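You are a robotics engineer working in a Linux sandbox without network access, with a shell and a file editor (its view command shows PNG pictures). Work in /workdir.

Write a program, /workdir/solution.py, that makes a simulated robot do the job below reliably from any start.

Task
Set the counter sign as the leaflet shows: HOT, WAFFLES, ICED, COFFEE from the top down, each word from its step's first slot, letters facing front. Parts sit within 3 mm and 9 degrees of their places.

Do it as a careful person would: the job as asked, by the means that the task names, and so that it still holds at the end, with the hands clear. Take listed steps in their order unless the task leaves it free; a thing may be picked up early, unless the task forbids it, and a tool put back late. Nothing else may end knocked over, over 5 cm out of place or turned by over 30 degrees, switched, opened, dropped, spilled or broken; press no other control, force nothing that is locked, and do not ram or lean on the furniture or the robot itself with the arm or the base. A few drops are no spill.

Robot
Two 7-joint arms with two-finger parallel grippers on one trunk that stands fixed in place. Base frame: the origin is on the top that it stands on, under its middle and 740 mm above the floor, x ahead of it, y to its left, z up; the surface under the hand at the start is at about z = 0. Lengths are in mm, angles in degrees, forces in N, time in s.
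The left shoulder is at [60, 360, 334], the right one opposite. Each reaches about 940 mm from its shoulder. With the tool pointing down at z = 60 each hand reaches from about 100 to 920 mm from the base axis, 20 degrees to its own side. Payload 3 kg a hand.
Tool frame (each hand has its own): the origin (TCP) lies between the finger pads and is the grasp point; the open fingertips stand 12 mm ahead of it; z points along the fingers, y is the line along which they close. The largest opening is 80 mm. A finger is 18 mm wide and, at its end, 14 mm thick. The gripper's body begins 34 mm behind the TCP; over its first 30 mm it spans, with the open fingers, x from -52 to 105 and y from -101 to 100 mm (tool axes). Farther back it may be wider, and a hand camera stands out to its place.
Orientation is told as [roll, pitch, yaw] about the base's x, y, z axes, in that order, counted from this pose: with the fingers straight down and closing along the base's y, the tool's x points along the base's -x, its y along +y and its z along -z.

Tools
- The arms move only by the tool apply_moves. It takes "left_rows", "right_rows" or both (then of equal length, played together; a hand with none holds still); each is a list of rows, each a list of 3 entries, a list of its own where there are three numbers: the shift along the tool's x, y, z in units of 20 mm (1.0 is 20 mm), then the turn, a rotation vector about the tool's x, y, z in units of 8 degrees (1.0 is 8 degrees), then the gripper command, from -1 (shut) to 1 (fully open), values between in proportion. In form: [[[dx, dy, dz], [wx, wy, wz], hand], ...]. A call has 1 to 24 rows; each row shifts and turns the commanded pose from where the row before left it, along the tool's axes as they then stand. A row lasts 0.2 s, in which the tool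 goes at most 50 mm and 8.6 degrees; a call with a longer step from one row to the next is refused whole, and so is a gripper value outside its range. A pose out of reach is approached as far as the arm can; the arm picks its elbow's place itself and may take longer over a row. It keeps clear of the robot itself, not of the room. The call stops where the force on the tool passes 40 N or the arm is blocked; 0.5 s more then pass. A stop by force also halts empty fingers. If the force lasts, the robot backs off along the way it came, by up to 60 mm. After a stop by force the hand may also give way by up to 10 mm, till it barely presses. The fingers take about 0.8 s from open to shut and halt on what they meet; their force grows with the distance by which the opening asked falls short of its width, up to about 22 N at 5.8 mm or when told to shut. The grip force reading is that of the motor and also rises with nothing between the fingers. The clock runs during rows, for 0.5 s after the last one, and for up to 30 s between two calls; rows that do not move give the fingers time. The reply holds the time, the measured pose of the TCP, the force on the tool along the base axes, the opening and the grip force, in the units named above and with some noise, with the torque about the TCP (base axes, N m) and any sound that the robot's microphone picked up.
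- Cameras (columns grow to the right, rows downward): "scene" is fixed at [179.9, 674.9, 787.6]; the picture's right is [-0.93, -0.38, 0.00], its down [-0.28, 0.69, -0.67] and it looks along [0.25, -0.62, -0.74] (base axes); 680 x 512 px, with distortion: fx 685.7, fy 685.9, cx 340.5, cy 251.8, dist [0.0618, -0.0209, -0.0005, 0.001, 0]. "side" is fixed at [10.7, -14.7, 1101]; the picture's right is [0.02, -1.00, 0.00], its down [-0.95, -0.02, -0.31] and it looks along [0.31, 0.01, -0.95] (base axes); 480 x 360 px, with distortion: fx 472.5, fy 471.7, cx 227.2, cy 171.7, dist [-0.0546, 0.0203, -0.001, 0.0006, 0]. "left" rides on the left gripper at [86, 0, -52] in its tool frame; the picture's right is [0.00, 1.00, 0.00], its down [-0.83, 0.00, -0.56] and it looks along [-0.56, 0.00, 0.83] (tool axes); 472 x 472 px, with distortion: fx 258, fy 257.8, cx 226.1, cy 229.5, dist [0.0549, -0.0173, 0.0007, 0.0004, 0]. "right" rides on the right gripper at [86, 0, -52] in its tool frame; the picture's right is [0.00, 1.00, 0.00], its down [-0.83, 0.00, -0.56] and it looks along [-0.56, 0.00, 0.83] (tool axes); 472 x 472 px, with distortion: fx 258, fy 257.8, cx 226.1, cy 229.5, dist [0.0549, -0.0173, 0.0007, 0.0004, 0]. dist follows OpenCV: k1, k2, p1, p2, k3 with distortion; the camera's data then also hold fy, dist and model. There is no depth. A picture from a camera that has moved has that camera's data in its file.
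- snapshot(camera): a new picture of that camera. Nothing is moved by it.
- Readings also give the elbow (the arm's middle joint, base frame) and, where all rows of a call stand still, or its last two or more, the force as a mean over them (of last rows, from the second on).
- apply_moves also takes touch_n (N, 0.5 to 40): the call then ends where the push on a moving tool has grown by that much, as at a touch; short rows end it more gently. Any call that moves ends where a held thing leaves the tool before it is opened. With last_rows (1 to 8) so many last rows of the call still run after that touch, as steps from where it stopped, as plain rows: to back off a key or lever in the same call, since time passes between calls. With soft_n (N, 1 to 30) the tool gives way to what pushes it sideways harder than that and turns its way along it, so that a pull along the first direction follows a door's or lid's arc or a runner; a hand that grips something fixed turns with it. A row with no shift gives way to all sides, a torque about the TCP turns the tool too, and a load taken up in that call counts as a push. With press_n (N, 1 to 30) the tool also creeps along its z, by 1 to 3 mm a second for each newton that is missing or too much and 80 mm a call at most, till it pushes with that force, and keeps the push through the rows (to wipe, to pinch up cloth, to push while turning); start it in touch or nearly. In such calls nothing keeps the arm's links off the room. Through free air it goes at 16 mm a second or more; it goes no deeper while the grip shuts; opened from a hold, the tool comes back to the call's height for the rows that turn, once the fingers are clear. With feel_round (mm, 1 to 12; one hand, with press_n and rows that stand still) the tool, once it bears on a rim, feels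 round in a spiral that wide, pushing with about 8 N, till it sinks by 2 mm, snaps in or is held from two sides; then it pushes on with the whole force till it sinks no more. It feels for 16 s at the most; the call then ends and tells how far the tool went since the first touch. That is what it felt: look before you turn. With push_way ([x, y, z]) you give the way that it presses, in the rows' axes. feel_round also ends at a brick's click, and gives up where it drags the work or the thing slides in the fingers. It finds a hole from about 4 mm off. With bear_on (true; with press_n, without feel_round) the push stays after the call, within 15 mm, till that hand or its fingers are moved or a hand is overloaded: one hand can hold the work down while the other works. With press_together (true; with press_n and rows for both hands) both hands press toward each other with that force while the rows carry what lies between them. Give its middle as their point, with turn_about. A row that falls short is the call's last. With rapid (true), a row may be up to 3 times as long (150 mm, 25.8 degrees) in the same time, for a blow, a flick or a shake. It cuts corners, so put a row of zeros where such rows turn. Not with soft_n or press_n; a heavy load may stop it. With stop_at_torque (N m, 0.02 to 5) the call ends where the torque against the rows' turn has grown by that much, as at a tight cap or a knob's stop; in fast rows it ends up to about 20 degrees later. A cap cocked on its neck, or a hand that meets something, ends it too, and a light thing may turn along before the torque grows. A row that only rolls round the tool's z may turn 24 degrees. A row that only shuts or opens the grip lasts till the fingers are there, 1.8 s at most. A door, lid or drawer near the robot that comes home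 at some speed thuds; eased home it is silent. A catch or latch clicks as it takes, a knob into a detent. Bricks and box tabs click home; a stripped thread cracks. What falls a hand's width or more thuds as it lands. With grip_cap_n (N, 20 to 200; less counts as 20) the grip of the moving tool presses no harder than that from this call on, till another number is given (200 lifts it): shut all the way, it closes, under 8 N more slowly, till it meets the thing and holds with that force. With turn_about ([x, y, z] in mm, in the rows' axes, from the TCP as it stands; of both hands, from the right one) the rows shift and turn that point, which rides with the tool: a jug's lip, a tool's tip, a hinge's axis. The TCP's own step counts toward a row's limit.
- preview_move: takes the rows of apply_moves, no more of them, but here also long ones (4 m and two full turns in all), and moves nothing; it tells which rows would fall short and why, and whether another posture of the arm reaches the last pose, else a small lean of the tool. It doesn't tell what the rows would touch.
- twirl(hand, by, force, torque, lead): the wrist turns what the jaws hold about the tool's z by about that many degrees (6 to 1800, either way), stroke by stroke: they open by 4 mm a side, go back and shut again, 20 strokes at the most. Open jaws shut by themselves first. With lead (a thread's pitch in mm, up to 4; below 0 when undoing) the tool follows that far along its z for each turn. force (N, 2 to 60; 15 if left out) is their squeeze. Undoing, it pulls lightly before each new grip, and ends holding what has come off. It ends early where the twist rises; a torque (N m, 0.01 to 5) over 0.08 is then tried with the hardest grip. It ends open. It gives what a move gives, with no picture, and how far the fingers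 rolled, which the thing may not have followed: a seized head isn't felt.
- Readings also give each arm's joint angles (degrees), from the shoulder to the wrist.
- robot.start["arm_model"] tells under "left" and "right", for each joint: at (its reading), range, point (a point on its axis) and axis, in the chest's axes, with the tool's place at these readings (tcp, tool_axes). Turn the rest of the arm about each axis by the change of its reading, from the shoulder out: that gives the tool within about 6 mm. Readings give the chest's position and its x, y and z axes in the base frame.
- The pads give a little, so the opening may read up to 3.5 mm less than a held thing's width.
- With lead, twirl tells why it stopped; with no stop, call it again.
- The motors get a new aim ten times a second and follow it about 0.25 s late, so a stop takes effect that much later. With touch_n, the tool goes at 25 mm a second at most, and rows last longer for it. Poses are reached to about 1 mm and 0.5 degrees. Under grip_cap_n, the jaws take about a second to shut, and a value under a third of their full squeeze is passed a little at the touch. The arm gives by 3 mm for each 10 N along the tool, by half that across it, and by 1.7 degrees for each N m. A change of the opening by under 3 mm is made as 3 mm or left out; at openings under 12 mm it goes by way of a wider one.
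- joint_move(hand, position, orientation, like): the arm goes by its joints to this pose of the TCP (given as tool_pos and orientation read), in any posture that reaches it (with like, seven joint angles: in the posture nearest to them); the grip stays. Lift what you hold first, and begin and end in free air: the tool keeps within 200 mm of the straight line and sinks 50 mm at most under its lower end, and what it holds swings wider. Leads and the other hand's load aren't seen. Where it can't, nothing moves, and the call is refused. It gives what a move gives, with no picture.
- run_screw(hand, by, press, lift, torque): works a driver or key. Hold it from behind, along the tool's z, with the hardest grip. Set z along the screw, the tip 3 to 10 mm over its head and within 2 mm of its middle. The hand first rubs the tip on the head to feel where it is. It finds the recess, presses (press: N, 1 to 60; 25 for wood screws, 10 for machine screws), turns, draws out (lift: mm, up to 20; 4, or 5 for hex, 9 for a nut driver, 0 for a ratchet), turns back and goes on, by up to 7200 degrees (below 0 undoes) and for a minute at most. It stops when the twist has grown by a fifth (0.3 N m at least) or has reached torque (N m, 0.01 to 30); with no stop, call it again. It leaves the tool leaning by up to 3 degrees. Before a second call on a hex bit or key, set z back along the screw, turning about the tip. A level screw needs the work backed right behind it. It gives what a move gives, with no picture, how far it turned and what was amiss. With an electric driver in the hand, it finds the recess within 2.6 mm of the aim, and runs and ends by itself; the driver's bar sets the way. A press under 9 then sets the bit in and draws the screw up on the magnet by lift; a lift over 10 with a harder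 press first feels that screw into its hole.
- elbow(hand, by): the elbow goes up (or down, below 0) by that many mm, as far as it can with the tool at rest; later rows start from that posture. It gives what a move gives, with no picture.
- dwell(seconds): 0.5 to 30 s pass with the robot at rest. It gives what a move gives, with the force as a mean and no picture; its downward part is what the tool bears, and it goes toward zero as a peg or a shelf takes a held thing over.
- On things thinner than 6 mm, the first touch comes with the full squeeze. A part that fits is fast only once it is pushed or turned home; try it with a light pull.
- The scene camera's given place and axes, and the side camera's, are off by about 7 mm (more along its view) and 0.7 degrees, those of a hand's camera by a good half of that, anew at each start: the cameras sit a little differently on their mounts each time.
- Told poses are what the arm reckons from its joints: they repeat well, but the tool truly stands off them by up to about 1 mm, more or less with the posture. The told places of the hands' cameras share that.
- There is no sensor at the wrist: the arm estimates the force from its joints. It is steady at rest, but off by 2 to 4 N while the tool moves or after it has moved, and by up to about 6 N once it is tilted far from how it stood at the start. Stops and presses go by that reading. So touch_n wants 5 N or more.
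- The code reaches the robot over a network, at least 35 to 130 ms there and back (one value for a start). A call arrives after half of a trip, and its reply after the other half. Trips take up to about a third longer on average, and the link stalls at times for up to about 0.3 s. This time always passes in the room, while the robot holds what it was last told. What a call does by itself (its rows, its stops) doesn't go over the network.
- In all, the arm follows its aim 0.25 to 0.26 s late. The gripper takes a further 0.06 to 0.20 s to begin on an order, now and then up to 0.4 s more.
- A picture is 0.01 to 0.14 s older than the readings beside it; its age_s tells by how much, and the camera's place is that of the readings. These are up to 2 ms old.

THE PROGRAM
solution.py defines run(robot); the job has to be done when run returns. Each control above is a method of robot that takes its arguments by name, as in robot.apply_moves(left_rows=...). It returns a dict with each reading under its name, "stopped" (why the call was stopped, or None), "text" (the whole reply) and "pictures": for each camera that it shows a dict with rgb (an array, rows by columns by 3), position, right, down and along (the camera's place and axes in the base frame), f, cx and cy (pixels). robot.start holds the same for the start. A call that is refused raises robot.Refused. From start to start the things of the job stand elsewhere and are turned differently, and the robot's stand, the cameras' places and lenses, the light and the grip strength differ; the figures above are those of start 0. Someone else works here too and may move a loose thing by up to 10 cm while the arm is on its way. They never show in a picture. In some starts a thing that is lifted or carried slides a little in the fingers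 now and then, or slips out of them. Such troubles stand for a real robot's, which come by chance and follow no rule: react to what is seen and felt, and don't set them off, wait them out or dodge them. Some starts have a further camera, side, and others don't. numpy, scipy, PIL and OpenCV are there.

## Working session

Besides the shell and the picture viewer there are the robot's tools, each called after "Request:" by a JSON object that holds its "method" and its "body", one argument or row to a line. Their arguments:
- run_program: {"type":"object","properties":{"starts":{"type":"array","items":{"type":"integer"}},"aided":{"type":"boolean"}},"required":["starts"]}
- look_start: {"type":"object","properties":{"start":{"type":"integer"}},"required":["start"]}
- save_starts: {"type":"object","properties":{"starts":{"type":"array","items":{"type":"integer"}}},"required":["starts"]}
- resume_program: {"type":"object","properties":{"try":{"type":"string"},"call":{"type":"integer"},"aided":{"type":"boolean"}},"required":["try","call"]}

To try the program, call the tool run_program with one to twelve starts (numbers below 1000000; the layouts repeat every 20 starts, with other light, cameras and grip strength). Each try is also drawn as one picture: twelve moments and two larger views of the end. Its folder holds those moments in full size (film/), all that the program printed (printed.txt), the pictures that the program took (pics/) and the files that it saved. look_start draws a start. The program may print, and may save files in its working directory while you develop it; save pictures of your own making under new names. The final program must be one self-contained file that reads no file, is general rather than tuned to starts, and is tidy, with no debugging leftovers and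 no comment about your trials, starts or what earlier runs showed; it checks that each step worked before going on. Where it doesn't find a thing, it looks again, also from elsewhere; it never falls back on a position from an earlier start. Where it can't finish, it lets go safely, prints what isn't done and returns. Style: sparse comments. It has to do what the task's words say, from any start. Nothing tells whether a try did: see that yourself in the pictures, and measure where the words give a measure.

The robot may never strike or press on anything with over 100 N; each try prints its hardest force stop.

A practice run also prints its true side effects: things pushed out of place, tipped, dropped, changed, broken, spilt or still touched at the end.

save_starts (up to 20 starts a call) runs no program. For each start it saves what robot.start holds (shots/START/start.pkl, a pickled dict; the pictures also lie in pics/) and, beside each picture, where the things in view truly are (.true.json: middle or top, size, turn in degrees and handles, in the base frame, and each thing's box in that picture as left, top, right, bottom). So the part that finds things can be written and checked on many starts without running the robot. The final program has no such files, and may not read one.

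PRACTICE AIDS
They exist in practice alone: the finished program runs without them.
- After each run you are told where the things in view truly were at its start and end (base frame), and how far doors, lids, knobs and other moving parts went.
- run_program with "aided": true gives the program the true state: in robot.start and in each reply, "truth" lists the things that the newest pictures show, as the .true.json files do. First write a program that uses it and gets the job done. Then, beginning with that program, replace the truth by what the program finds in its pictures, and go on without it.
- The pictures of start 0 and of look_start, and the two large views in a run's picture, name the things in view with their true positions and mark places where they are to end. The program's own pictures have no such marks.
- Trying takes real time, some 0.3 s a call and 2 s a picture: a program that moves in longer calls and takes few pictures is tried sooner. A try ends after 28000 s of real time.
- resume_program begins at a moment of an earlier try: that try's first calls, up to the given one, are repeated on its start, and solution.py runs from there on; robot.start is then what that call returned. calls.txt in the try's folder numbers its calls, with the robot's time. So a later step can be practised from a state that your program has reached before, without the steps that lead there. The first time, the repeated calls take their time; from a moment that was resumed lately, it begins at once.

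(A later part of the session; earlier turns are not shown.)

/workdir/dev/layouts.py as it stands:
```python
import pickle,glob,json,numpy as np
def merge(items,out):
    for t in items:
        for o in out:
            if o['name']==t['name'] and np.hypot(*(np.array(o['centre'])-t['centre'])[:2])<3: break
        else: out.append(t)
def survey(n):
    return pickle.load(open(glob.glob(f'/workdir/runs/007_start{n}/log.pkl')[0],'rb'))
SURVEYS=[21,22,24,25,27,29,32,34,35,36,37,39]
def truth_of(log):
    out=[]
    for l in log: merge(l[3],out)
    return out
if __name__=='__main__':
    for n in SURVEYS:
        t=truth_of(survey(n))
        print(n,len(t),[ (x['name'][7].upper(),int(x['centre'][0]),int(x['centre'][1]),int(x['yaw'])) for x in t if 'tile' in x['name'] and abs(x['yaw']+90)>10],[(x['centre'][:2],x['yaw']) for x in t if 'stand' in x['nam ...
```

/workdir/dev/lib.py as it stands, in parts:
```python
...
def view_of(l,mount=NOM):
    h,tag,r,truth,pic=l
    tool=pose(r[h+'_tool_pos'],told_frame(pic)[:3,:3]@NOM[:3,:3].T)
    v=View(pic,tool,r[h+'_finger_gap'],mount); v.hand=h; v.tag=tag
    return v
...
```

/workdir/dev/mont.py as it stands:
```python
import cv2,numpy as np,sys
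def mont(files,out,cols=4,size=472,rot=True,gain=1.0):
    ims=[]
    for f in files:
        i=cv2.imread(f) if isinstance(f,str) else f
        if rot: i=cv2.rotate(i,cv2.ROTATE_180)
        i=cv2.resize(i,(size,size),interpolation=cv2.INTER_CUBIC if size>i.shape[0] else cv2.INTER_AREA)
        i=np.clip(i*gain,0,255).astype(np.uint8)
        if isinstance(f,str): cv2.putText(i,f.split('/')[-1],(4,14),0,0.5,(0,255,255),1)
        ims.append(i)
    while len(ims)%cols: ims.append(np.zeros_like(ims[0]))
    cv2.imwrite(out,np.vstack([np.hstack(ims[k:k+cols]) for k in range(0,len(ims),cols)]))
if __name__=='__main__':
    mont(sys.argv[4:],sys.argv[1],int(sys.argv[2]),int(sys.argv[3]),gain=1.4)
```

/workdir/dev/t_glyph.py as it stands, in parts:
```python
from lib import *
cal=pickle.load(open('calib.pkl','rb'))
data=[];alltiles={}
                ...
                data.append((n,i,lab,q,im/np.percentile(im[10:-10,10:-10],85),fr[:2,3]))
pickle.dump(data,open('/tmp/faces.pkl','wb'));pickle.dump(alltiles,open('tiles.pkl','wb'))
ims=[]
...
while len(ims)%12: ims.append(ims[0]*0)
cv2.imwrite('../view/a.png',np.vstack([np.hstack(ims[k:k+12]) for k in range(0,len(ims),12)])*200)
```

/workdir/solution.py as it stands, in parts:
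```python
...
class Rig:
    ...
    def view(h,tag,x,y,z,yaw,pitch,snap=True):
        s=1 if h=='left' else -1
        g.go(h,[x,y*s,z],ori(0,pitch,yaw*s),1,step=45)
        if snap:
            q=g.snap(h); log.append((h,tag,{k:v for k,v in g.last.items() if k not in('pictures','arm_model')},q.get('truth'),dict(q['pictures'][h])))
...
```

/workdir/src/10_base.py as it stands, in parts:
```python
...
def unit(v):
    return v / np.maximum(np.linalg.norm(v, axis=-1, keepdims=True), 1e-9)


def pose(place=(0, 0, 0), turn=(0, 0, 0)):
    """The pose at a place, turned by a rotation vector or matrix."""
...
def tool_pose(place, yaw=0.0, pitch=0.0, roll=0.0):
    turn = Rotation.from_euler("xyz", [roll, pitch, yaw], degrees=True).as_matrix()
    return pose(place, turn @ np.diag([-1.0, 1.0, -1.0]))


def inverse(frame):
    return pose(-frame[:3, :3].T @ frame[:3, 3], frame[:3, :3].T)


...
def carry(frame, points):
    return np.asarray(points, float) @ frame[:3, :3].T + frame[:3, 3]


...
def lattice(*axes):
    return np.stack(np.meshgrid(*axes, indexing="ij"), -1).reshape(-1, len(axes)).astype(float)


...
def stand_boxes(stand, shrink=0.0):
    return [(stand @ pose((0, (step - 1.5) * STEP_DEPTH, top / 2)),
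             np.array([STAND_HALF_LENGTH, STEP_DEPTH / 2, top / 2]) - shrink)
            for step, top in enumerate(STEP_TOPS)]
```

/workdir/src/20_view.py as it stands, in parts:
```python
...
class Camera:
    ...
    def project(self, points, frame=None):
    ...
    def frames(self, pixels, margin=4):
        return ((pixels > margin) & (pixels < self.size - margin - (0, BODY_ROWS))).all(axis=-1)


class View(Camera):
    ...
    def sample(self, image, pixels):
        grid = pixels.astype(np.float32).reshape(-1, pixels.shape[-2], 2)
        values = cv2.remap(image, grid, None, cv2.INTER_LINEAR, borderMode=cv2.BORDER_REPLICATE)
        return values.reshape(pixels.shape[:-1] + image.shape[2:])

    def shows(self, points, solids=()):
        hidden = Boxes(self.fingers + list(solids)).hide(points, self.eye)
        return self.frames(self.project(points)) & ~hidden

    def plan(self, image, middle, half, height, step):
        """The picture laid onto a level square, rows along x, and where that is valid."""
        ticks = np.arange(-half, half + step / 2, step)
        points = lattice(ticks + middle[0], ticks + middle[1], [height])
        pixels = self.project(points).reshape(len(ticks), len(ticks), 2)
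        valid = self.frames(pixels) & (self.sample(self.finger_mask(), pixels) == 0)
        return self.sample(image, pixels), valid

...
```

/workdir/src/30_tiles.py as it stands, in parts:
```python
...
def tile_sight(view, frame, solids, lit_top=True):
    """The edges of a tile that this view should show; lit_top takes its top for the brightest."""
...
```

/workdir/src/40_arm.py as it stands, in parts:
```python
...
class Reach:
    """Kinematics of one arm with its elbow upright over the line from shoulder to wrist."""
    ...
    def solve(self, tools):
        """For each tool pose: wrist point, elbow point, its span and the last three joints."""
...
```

View /workdir/view/a.png

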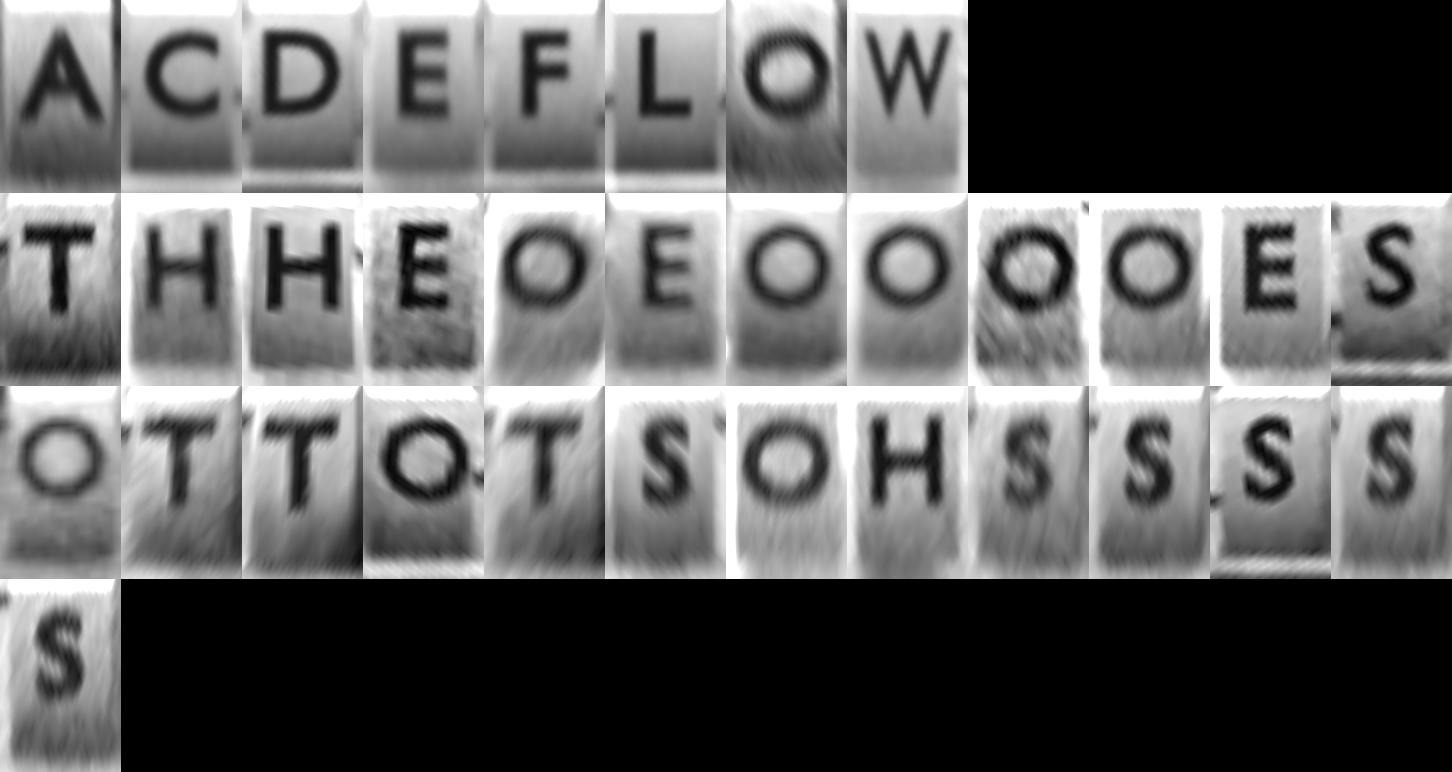

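```bash
cd /workdir; cat > src/35_letters.py <<'E'


# ---------------------------------------------------------------- reading letters

def arc(x, z, half_width, half_height, first, last):
    angles = np.radians(np.linspace(first, last, 24))
    return list(zip(x + half_width * np.cos(angles), z + half_height * np.sin(angles)))


STROKES = {  # middle lines on the tile's front, from its centre
    "A": [[(-9.0, -5), (0, 15.2), (9.0, -5)], [(-5, 1.7), (5, 1.7)]],
    "C": [arc(2.0, 5.7, 9.2, 9.2, 52, 308)],
    "D": [[(-7.6, -3.2), (-7.6, 14.5)] + arc(-1.2, 5.65, 8.9, 8.85, 90, -90) + [(-7.6, -3.2)]],
    "E": [[(4.6, 14.5), (-4.2, 14.5), (-4.2, -3.2), (4.6, -3.2)], [(-4.2, 6), (4.3, 6)]],
    "F": [[(4.3, 14.5), (-4, 14.5), (-4, -4)], [(-4, 6), (4, 6)]],
    "H": [[(-7.1, -4), (-7.1, 15)], [(7.1, -4), (7.1, 15)], [(-7, 5.9), (7, 5.9)]],
    "I": [[(0, -4), (0, 15)]],
    "L": [[(-4.5, 15), (-4.5, -3.2), (4.9, -3.2)]],
    "O": [arc(0, 5.7, 9.2, 9.2, 0, 360)],
    "S": [arc(0.5, 11, 4.2, 3.8, 40, 240) + arc(-0.2, 1, 4.7, 4.4, 65, -155)],
    "T": [[(-7, 14.5), (7, 14.5)], [(0, 14.5), (0, -4)]],
    "W": [[(-9.8, 16), (-4.6, -3.5), (0, 14.5), (4.6, -3.5), (9.8, 16)]],
}
LETTERS = sorted(STROKES)
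FLIPS = [pose(turn=turn) for turn in ((0, 0, 0), (0, 180, 0), (0, 0, 180), (180, 0, 0))]
FACE_X, FACE_Z = np.arange(-11.0, 11.5), np.arange(20.0, -20.5, -1)


def draw_glyphs():
    """Each letter upright and upside down, at a pixel a millimetre with a margin of one."""
    glyphs = []
    for letter in LETTERS:
        ink = np.zeros((43 * 8, 25 * 8), np.uint8)
        lines = [np.rint((np.array(line) * (1, -1) + (12.5, 21.5)) * 8 - 0.5).astype(np.int32)
                 for line in STROKES[letter]]
        cv2.polylines(ink, lines, False, 255, 21 if letter == "W" else 29)
        ink[:38], ink[216:] = 0, 0
        ink = cv2.resize(ink, (25, 43), interpolation=cv2.INTER_AREA) / np.float32(255)
        glyphs += [ink, ink[::-1, ::-1]]
    return np.dstack(glyphs)


GLYPHS = draw_glyphs()


def read_face(view, frame, solids):
    """Log likelihoods of each letter upright and upside down, and of none, on the front face."""
    nothing = np.zeros((len(LETTERS), 2)), 0.0
    toward = unit(carry(inverse(frame), view.eye) + (0, TILE_HALF[1], 0))
    if toward[1] > -0.25:
        return nothing
    points = carry(frame, lattice(FACE_Z, [-TILE_HALF[1]], FACE_X)[:, ::-1])
    seen = view.shows(points, solids)
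    if seen.mean() < 0.5:
        return nothing
    pixels = view.project(points).reshape(len(FACE_Z), len(FACE_X), 2)
    shade = view.sample(view.grey, pixels).ravel()[seen]

    scale = np.column_stack([pixels[20, 12] - pixels[20, 11], pixels[21, 11] - pixels[20, 11]])
    blur = np.linalg.inv(0.8 * np.linalg.inv(scale.T @ scale) + 0.2 * np.eye(2))
    offsets = lattice(np.arange(-7, 8), np.arange(-7, 8))[:, ::-1]
    kernel = np.exp(-0.5 * ((offsets @ blur) * offsets).sum(axis=1)).reshape(15, 15)
    inks = cv2.filter2D(GLYPHS, -1, kernel / kernel.sum(), borderType=cv2.BORDER_CONSTANT)
    inks = np.stack([inks[r:r + len(FACE_Z), c:c + len(FACE_X)].reshape(len(seen), -1)[seen]
                     for r in range(3) for c in range(3)])

    z, x = (lattice(FACE_Z, FACE_X)[seen] / 20).T
    smooth = np.column_stack([z ** 0, z, z ** 2, z ** 3, x, x * z])
    paper = np.ones(len(shade), bool)
    for _ in range(3):
        light = np.maximum(smooth @ np.linalg.lstsq(smooth[paper], shade[paper], rcond=None)[0], 3)
        paper = shade > 0.85 * light
    basis = np.linalg.qr(smooth)[0]
    dark = 1 - np.minimum(shade / light, 1.3)
    dark -= basis @ (basis.T @ dark)
    inks = inks - basis @ (basis.T @ inks)
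    overlap, energy, blank = dark @ inks, (inks ** 2).sum(axis=1), dark @ dark
    depth = np.clip(overlap / np.maximum(energy, 1e-6), 0.5, 1.0)
    errors = (blank - 2 * depth * overlap + depth ** 2 * energy).min(axis=0)
    least = min(errors.min(), blank)
    weight = min(seen.sum() * abs(np.linalg.det(scale)) / 25, 25) / (least + 0.003 * seen.sum())
    return (least - errors).reshape(-1, 2) * weight, (least - blank) * weight


def read_tile(view, frame, solids):
    """Log likelihoods by letter and by the flip that turns the frame into the tile's own."""
    scores = np.zeros((len(LETTERS), len(FLIPS)))
    for side in (0, 2):
        inked, blank = read_face(view, frame @ FLIPS[side], solids)
        scores[:, side:side + 2] += inked
        scores[:, 2 - side:4 - side] += blank
    return np.maximum(scores, -40)
E
cd dev; cat > t_read.py <<'E'
from lib import *
cal=pickle.load(open('calib.pkl','rb'));alltiles=pickle.load(open('tiles.pkl','rb'))
single=[];t0=time.time()
for n in SURVEYS:
    log=survey(n);tiles=alltiles[n];st=cal[n,'left'][0]
    S=np.zeros((len(tiles),12,4));per=[]
    for l in log:
        v=view_of(l,cal[n,l[0]][1])
        for i,(fr,lab) in enumerate(tiles):
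            if not v.frames(v.project(fr[:3,3])): continue
            others=stand_boxes(st)+[(t,TILE_HALF+1) for j,(t,_) in enumerate(tiles) if j!=i]
            f=Fit(fr,[tile_sight(v,fr,others)],(2,2,.1,0,0,.5),(2.5,1.5))
            if f.share<.7: continue
            s=read_tile(v,f.frame,others);S[i]+=s;per.append((i,s,l[1]))
    out=[]
    for i,(fr,lab) in enumerate(tiles):
        s=S[i].ravel();o=np.argsort(-s);m=s[o[0]]-s[o[1]]
        out.append('%s%s:%d%s'%(LETTERS[o[0]//4],o[0]%4 or '',m,'' if lab in('?',LETTERS[o[0]//4]) or m==0 else '(WRONG %s)'%lab))
        if lab!='?' or m>15:
            k=LETTERS.index(lab)*4 if lab!='?' else o[0]
            single+=[(p[1].max()-p[1].ravel()[k],n,lab,p[2]) for p in per if p[0]==i]
    print(n,' '.join(out))
print(len(single),[(round(s[0],1),)+s[1:] for s in sorted(single,reverse=True)[:10]],time.time()-t0)
ims=[cv2.resize(GLYPHS[...,2*i],None,fx=4,fy=4) for i in range(12)]
cv2.imwrite('../view/a.png',(255-np.hstack(ims)*230).astype(np.uint8))
E
python3 t_read.py
```

```text
21 L:7 D:25 T2:8 W:40 E:17 A:0 H2:40 F:7 S2:30 C:10 F:19 A:0 E:16 O:5 C:18 A:30 F:33 E2:16 O2:27 E:5
22 E:19 D:36 S2:39 A:0 F:9 W:80 F:6 C:22 T2:11 L:14 F:14 A:0 O:3 A:16 I:1 O:36 A:0 E:3 C:13 A:0
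24 L:12 D:27 F:6 E:18 H2:79 C:8 T2:8 A:0 F:5 S2:31 F:19 E:14 C:16 I:3 O:5 A:40 E:5 O2:62 E2:37 F:37
25 F:11 S2:39 L:15 E:51 H:80 T2:27 D:99 C:35 F:13 A:0 E:10 C:10 A:18 A:0 O:2 E2:13 E:3 F:26 A:0 F:18
27 A:0 T2:8 D:16 S2:22 E:17 F:6 A3:0 L:13 C:18 F:9 A:0 A:0 F:7 E:4 A3:0 A:0 F:10 C:11 E2:10 E:4
29 S2:25 E:6 F:9 D:48 F:8 T2:16 H:66 C:23 A:0 L:16 O2:19 F:49 E:6 O:3 A:10 C:10 F:22 A:0
32 D:27 L:12 E:20 F:8 A:0 C:8 T2:6 S2:28 A3:0 F:3 F:25 E:7 E:21 C:20 A:40 F:28 O:5 I:3 E:58 O2:8
34 E:16 F:6 A3:0 A:0 D:18 S2:19 A:0 H:79 L:25 W:80 O2:13 F:11 E:14 A:0 A:0 A:0 C:13 F:6 E:2 A:0 H3:1 L2:2
35 D:21 E:13 F:8 H:13 F:8 S2:25 W:137 C:18 L:13 T2:15 O2:6 A:17 F:21 O:2 C:12 A:0 E:4 F:17 A:0 A:0
36 S2:15 E:9 A:0 D:20 A3:0 H2:42 F:7 W:90 L:25 A:0 O2:87 F:9 A:0 A:0 A:0 A:0 E2:3 C:18 E:2 F:0 C2:1 H3:0
37 S2:8 F:7 E:14 W:40 H2:40 F:8 L:17 D:42 C:18 T2:14 F:19 E:13 O:1 T:0(WRONG I) A:8 E:12 E:1 C:8 A:0 O2:8
39 L:8 D:31 E:21 F:8 C:13 T2:6 S2:25 A:0 W:74 A:0 F:32 I:5 E:5 O:16 C:19 A:40 E:50 F:44 O:5 E:23
1410 [(np.float64(0.7), 29, '?', 'd'), (np.float64(0.7), 37, 'O', 'f'), (np.float64(0.6), 27, 'O', 'e'), (np.float64(0.5), 25, 'A', 'f'), (np.float64(0.4), 34, 'A', 'e'), (np.float64(0.4), 36, 'A', 'e'), (np.float64(0.4), 36, 'O', 'f'), (np.float64(0.4), 36, 'L', 'f'), (np.float64(0.4), 27, 'A', 'f'), (np.float64(0.3), 36, 'A', 'f')] 24.7949857711792
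```

View /workdir/view/a.png

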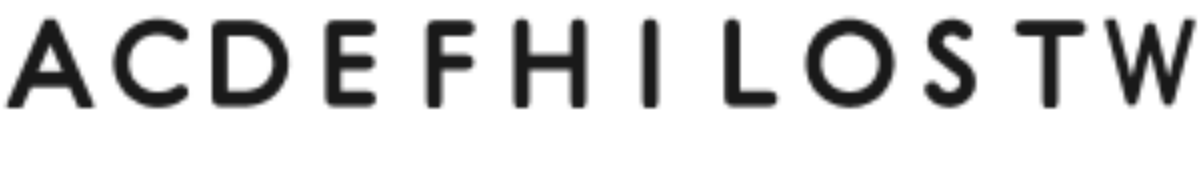

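```bash
cd /workdir/dev; cat > t_tray.py <<'E'
from lib import *
cal=pickle.load(open('calib.pkl','rb'))
ims=[]
for n in (37,21):
  for tag in 'ac':
    for z in (4,):
        v=view_of([l for l in survey(n) if l[0]=='right' and l[1]==tag][0],cal[n,'right'][1])
        im,valid=v.plan(v.rgb,(370,-310 if n==37 else -210),200,z,.5)
        im=im[::-1,::-1,::-1]; im=(255*np.clip(im/np.percentile(im,99.5),0,1)**.8).astype(np.uint8).copy()
        for k in range(0,801,100): cv2.line(im,(k,0),(k,12),(0,255,255));cv2.line(im,(0,k),(12,k),(0,255,255))
        ims.append(im)
mont(ims,'../view/a.png',2,801,rot=False)
for n in SURVEYS:
    o=[]
    for h,s in zip(HANDS,(1,-1)):
        v=view_of([l for l in survey(n) if l[0]==h and l[1]=='a'][0],cal[n,h][1])
        b=cv2.blur(v.rgb,(5,5))+3; hue=np.log(b[...,0]/b[...,1])
        fr=[t for t,_ in pickle.load(open('tiles.pkl','rb'))[n] if t[1,3]*s>0]
        P=np.array([f[:3,3]+22*UP for f in fr]);c=P.mean(0)
        im,valid=v.plan(hue,c,230,8,2)
        o.append(np.r_[np.median(v.sample(hue,v.project(P)[None])),np.percentile(im[valid],[10,30,50,70])])
    print(n,*o)
E
python3 t_tray.py
```

```text
21 [ 0.07 -0.07 -0.05  0.15  0.17] [ 0.07 -0.06 -0.05  0.14  0.17]
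22 [ 0.05 -0.1  -0.08  0.12  0.13] [ 0.09 -0.05 -0.04  0.13  0.19]
24 [ 0.09 -0.05 -0.03  0.17  0.19] [ 0.04 -0.09 -0.08  0.11  0.14]
25 [ 0.07 -0.07 -0.05  0.15  0.17] [ 0.09 -0.06 -0.04  0.11  0.19]
27 [ 0.04 -0.1  -0.09  0.12  0.13] [ 0.08 -0.07 -0.06  0.08  0.17]
29 [ 0.11 -0.02 -0.01  0.19  0.2 ] [ 0.11 -0.03 -0.01  0.16  0.21]
32 [ 0.04 -0.11 -0.09  0.11  0.13] [ 0.04 -0.09 -0.08  0.09  0.14]
34 [ 0.13 -0.01  0.    0.2   0.22] [ 0.08 -0.07 -0.05  0.08  0.17]
35 [ 0.07 -0.07 -0.05  0.15  0.16] [ 0.07 -0.07 -0.06  0.11  0.17]
36 [ 0.05 -0.09 -0.08  0.13  0.15] [ 0.07 -0.07 -0.06  0.08  0.17]
37 [ 0.02 -0.13 -0.11  0.09  0.11] [ 0.07 -0.08 -0.06  0.12  0.17]
39 [ 0.07 -0.07 -0.05  0.14  0.17] [ 0.07 -0.07 -0.05  0.12  0.17]
```

View /workdir/view/a.png

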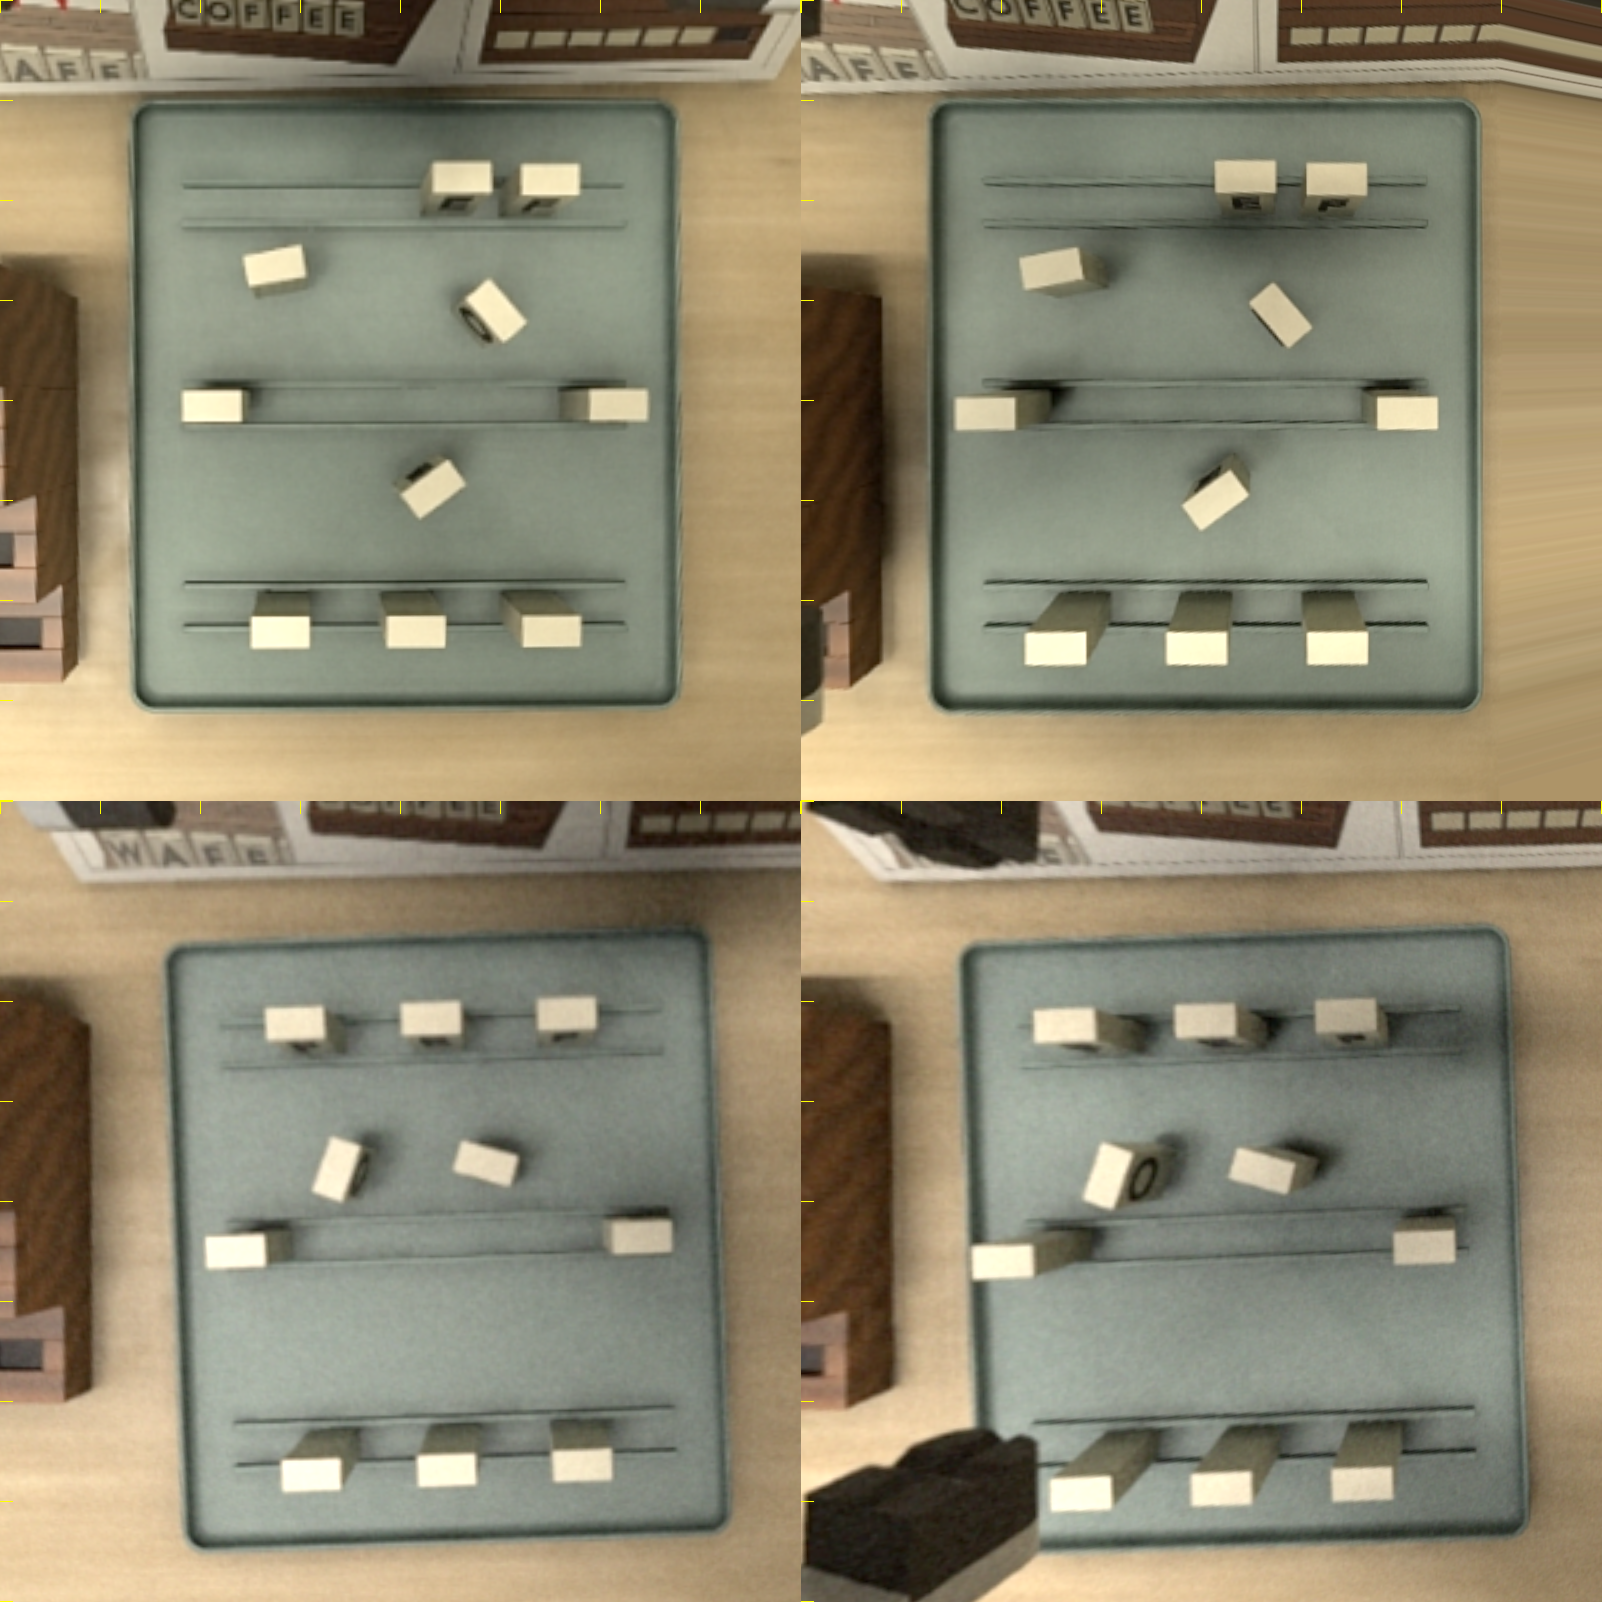

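```bash
cd /workdir/dev; python3 - <<'E'
from lib import *
s=pickle.load(open('../shots/0/start.pkl','rb'))
for h in HANDS:
    R=Reach(s,h); print(h,R.ranges.tolist(),R.shoulder,R.upper,R.fore,R.length,R.offset)
    T=np.array([tool_pose((400,R.side*y,z),R.side*yaw,p) for y,z,yaw,p in[(300,50,-90,0),(300,50,0,0),(300,50,0,40),(300,50,0,-40),(300,200,-90,30),(-300,50,-90,0)]])
    w,e,sp,j=R.solve(T); print(np.c_[w,e,sp,j].round(0))
print([ (np.round(pickle.load(open(f'../shots/{n}/start.pkl','rb'))[h+'_tool_pos']).tolist()) for n in range(0,20,2) for h in HANDS])
E
grep -n "allow" -m2 ../runs/006_start0/printed.txt ../runs/006_start0/out.txt 2>/dev/null | head -3
```

```text
left [[-164.0, 164.0], [-99.0, 99.0], [-164.0, 164.0], [6.0, 174.0], [-164.0, 164.0], [-33.0, 179.0], [-209.0, 119.0]] [ 60. 360. 334.] 326.59554497880094 392.7806639843667 206.93312 87.95539038897046
[[ 313.  315.  257.  194.  336.  631.  269.    0.    6.  -80.]
 [ 313.  315.  257.  194.  336.  631.  269.    0.    6.   10.]
 [ 466.  305.  265.  255.  334.  595.  415.    6.   61.    3.]
 [ 200.  314.  153.  310.  279.  528.  234.   12.  -68.    9.]
 [ 338.  251.  411.   56.  361.  661.  309.   34.   56.  -44.]
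 [ 360. -222.  257.  201.   86.  442.  659.    0.   50.  -27.]]
right [[-164.0, 164.0], [-99.0, 99.0], [-164.0, 164.0], [6.0, 174.0], [-164.0, 164.0], [-33.0, 179.0], [-209.0, 119.0]] [  60. -360.  334.] 326.63239275981186 392.76779399538344 206.93066 87.96830211646238
[[ 313. -315.  257.  195. -336.  631.  269.    0.    6.  -80.]
 [ 313. -315.  257.  195. -336.  631.  269.    0.    6.   10.]
 [ 466. -305.  265.  255. -334.  595.  415.    6.   61.    3.]
 [ 200. -314.  153.  310. -279.  528.  234.   12.  -68.    9.]
 [ 338. -251.  411.   56. -361.  661.  309.   34.   56.  -44.]
 [ 360.  222.  257.  201.  -86.  442.  659.    0.   50.  -27.]]
[[592.0, 171.0, 324.0], [512.0, -355.0, 354.0], [665.0, 118.0, 366.0], [453.0, -322.0, 314.0], [476.0, 390.0, 365.0], [651.0, -69.0, 292.0], [637.0, 189.0, 356.0], [466.0, -244.0, 386.0], [570.0, 311.0, 330.0], [478.0, -228.0, 292.0], [596.0, 102.0, 373.0], [598.0, -328.0, 335.0], [513.0, 288.0, 297.0], [596.0, -176.0, 361.0], [592.0, 139.0, 362.0], [585.0, -365.0, 364.0], [466.0, 135.0, 362.0], [526.0, -386.0, 314.0], [548.0, 106.0, 301.0], [507.0, -227.0, 346.0]]
```

```bash
cd /workdir; df -h . | tail -1; du -sh runs; ls runs/007_start21/pics | head -8; cat runs/007_start21/pics/*005*.json | head -c 600; head -8 runs/007_start21/calls.txt | cut -c1-200; python3 - <<'E'
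import pickle
log=pickle.load(open('runs/005_start0/log.pkl','rb'))
for l in log:
    if l[0] in('shut','feel','open'): print(l[0],l[1]['text'][:900],'\n')
E
```

```text
/dev/vda        252G  1.8G   80G   3% /
272M	runs
000_left.json
000_left.png
000_right.json
000_right.png
000_scene.json
000_scene.png
000_side.json
000_side.png
1 1.3 s apply_moves
2 1.4 s snapshot
3 3.0 s apply_moves
4 3.2 s snapshot
5 5.4 s apply_moves
6 5.6 s snapshot
7 7.4 s apply_moves
8 9.1 s apply_moves
shut time: 6.9
left_tool_pos: [451.2, 176.8, 49.8]
left_orientation: [0.3, 0.1, -94.1]
left_ft_force: [0.7, -0.3, -1.0]
left_ft_torque: [0.14, 0.01, 0.02]
left_finger_gap: 13.9
left_grip_force: 22.1
left_joint angles: [20.0, 17.5, 4.0, 149.0, -6.0, 13.4, -64.5]
left_elbow: [220.9, 295.1, 611.0]
right_tool_pos: [511.5, -355.1, 354.5]
right_orientation: [0.1, 0.1, -0.1]
right_ft_force: [0.5, -0.5, 0.0]
right_ft_torque: [0.07, -0.01, 0.05]
right_finger_gap: 79.9
right_grip_force: 0.0
right_joint angles: [0.3, -17.6, 0.2, 134.2, 0.1, 63.4, 0.5]
right_elbow: [43.0, -360.0, 660.1]
left joints allow a turn about the tool's z of: [190.0, -230.0]
chest position: [-0.0, -0.0, 334.0]
chest axes: [[1.0, 0.0, 0.0], [0.0, 1.0, 0.0], [0.0, 0.0, 1.0]] 

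feel time: 78.2
left_tool_pos: [286.6, -10.5, 95.7]
left_orientation: [-0.5, 0.1, -86.0]
left_ft_force: [1.1, 0.0, 1.7]
left_mean force: [-0.43, -0.31, 3.76]
left_ft_torque: [0.1, 0.08, -0.01]
left_finger_gap: 13.9
left_grip_force: 22.1
left_joint angles: [30.9, 10.5, 25.4, 149.5, -11.3, 21.7, -19.6]
left_elbow: [153.9, 262.0, 630.9]
right_tool_pos: [511.5, -355.1, 354.5]
right_orientation: [0.1, 0.0, -0.1]
right_ft_force: [-0.4, -0.4, -0.1]
right_mean force: [-0.43, -0.45, -0.09]
right_ft_torque: [0.07, -0.15, 0.0]
right_finger_gap: 79.9
right_grip_force: 0.1
right_joint angles: [0.3, -17.6, 0.2, 134.2, 0.1, 63.4, 0.5]
right_elbow: [43.0, -360.0, 660.1]
left joints allow a turn about the tool's z of: [220.0, -150.0]
the left tool went since the first touch: [-2.0, 0.7, -9.8]
chest position: [-0.0, -0.0, 334.0]
chest axes: [[1.0, 0.0, 0.0], [0.0, 1.0, 0.0], [0.0, 0.0, 1.0]]
stopped in row 3 ( 

open time: 79.5
left_tool_pos: [286.6, -10.5, 95.8]
left_orientation: [-0.4, 0.1, -86.1]
left_ft_force: [0.8, -0.7, 0.8]
left_mean force: [0.47, -0.4, 1.03]
left_ft_torque: [0.12, 0.1, 0.04]
left_finger_gap: 17.8
left_grip_force: 0.1
left_joint angles: [30.9, 10.5, 25.4, 149.5, -11.3, 21.7, -19.6]
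left_elbow: [153.9, 262.0, 630.9]
right_tool_pos: [511.5, -355.1, 354.5]
right_orientation: [0.1, 0.0, -0.1]
right_ft_force: [-0.5, -0.5, 0.0]
right_mean force: [-0.43, -0.45, -0.09]
right_ft_torque: [0.05, -0.15, -0.01]
right_finger_gap: 79.9
right_grip_force: 0.1
right_joint angles: [0.3, -17.6, 0.2, 134.2, 0.1, 63.4, 0.5]
right_elbow: [43.0, -360.0, 660.1]
left joints allow a turn about the tool's z of: [220.0, -150.0]
chest position: [-0.0, -0.0, 334.0]
chest axes: [[1.0, 0.0, 0.0], [0.0, 1.0, 0.0], [0.0, 0.0, 1.0]] 
cat: 'runs/007_start21/pics/*005*.json': No such file or directory
```

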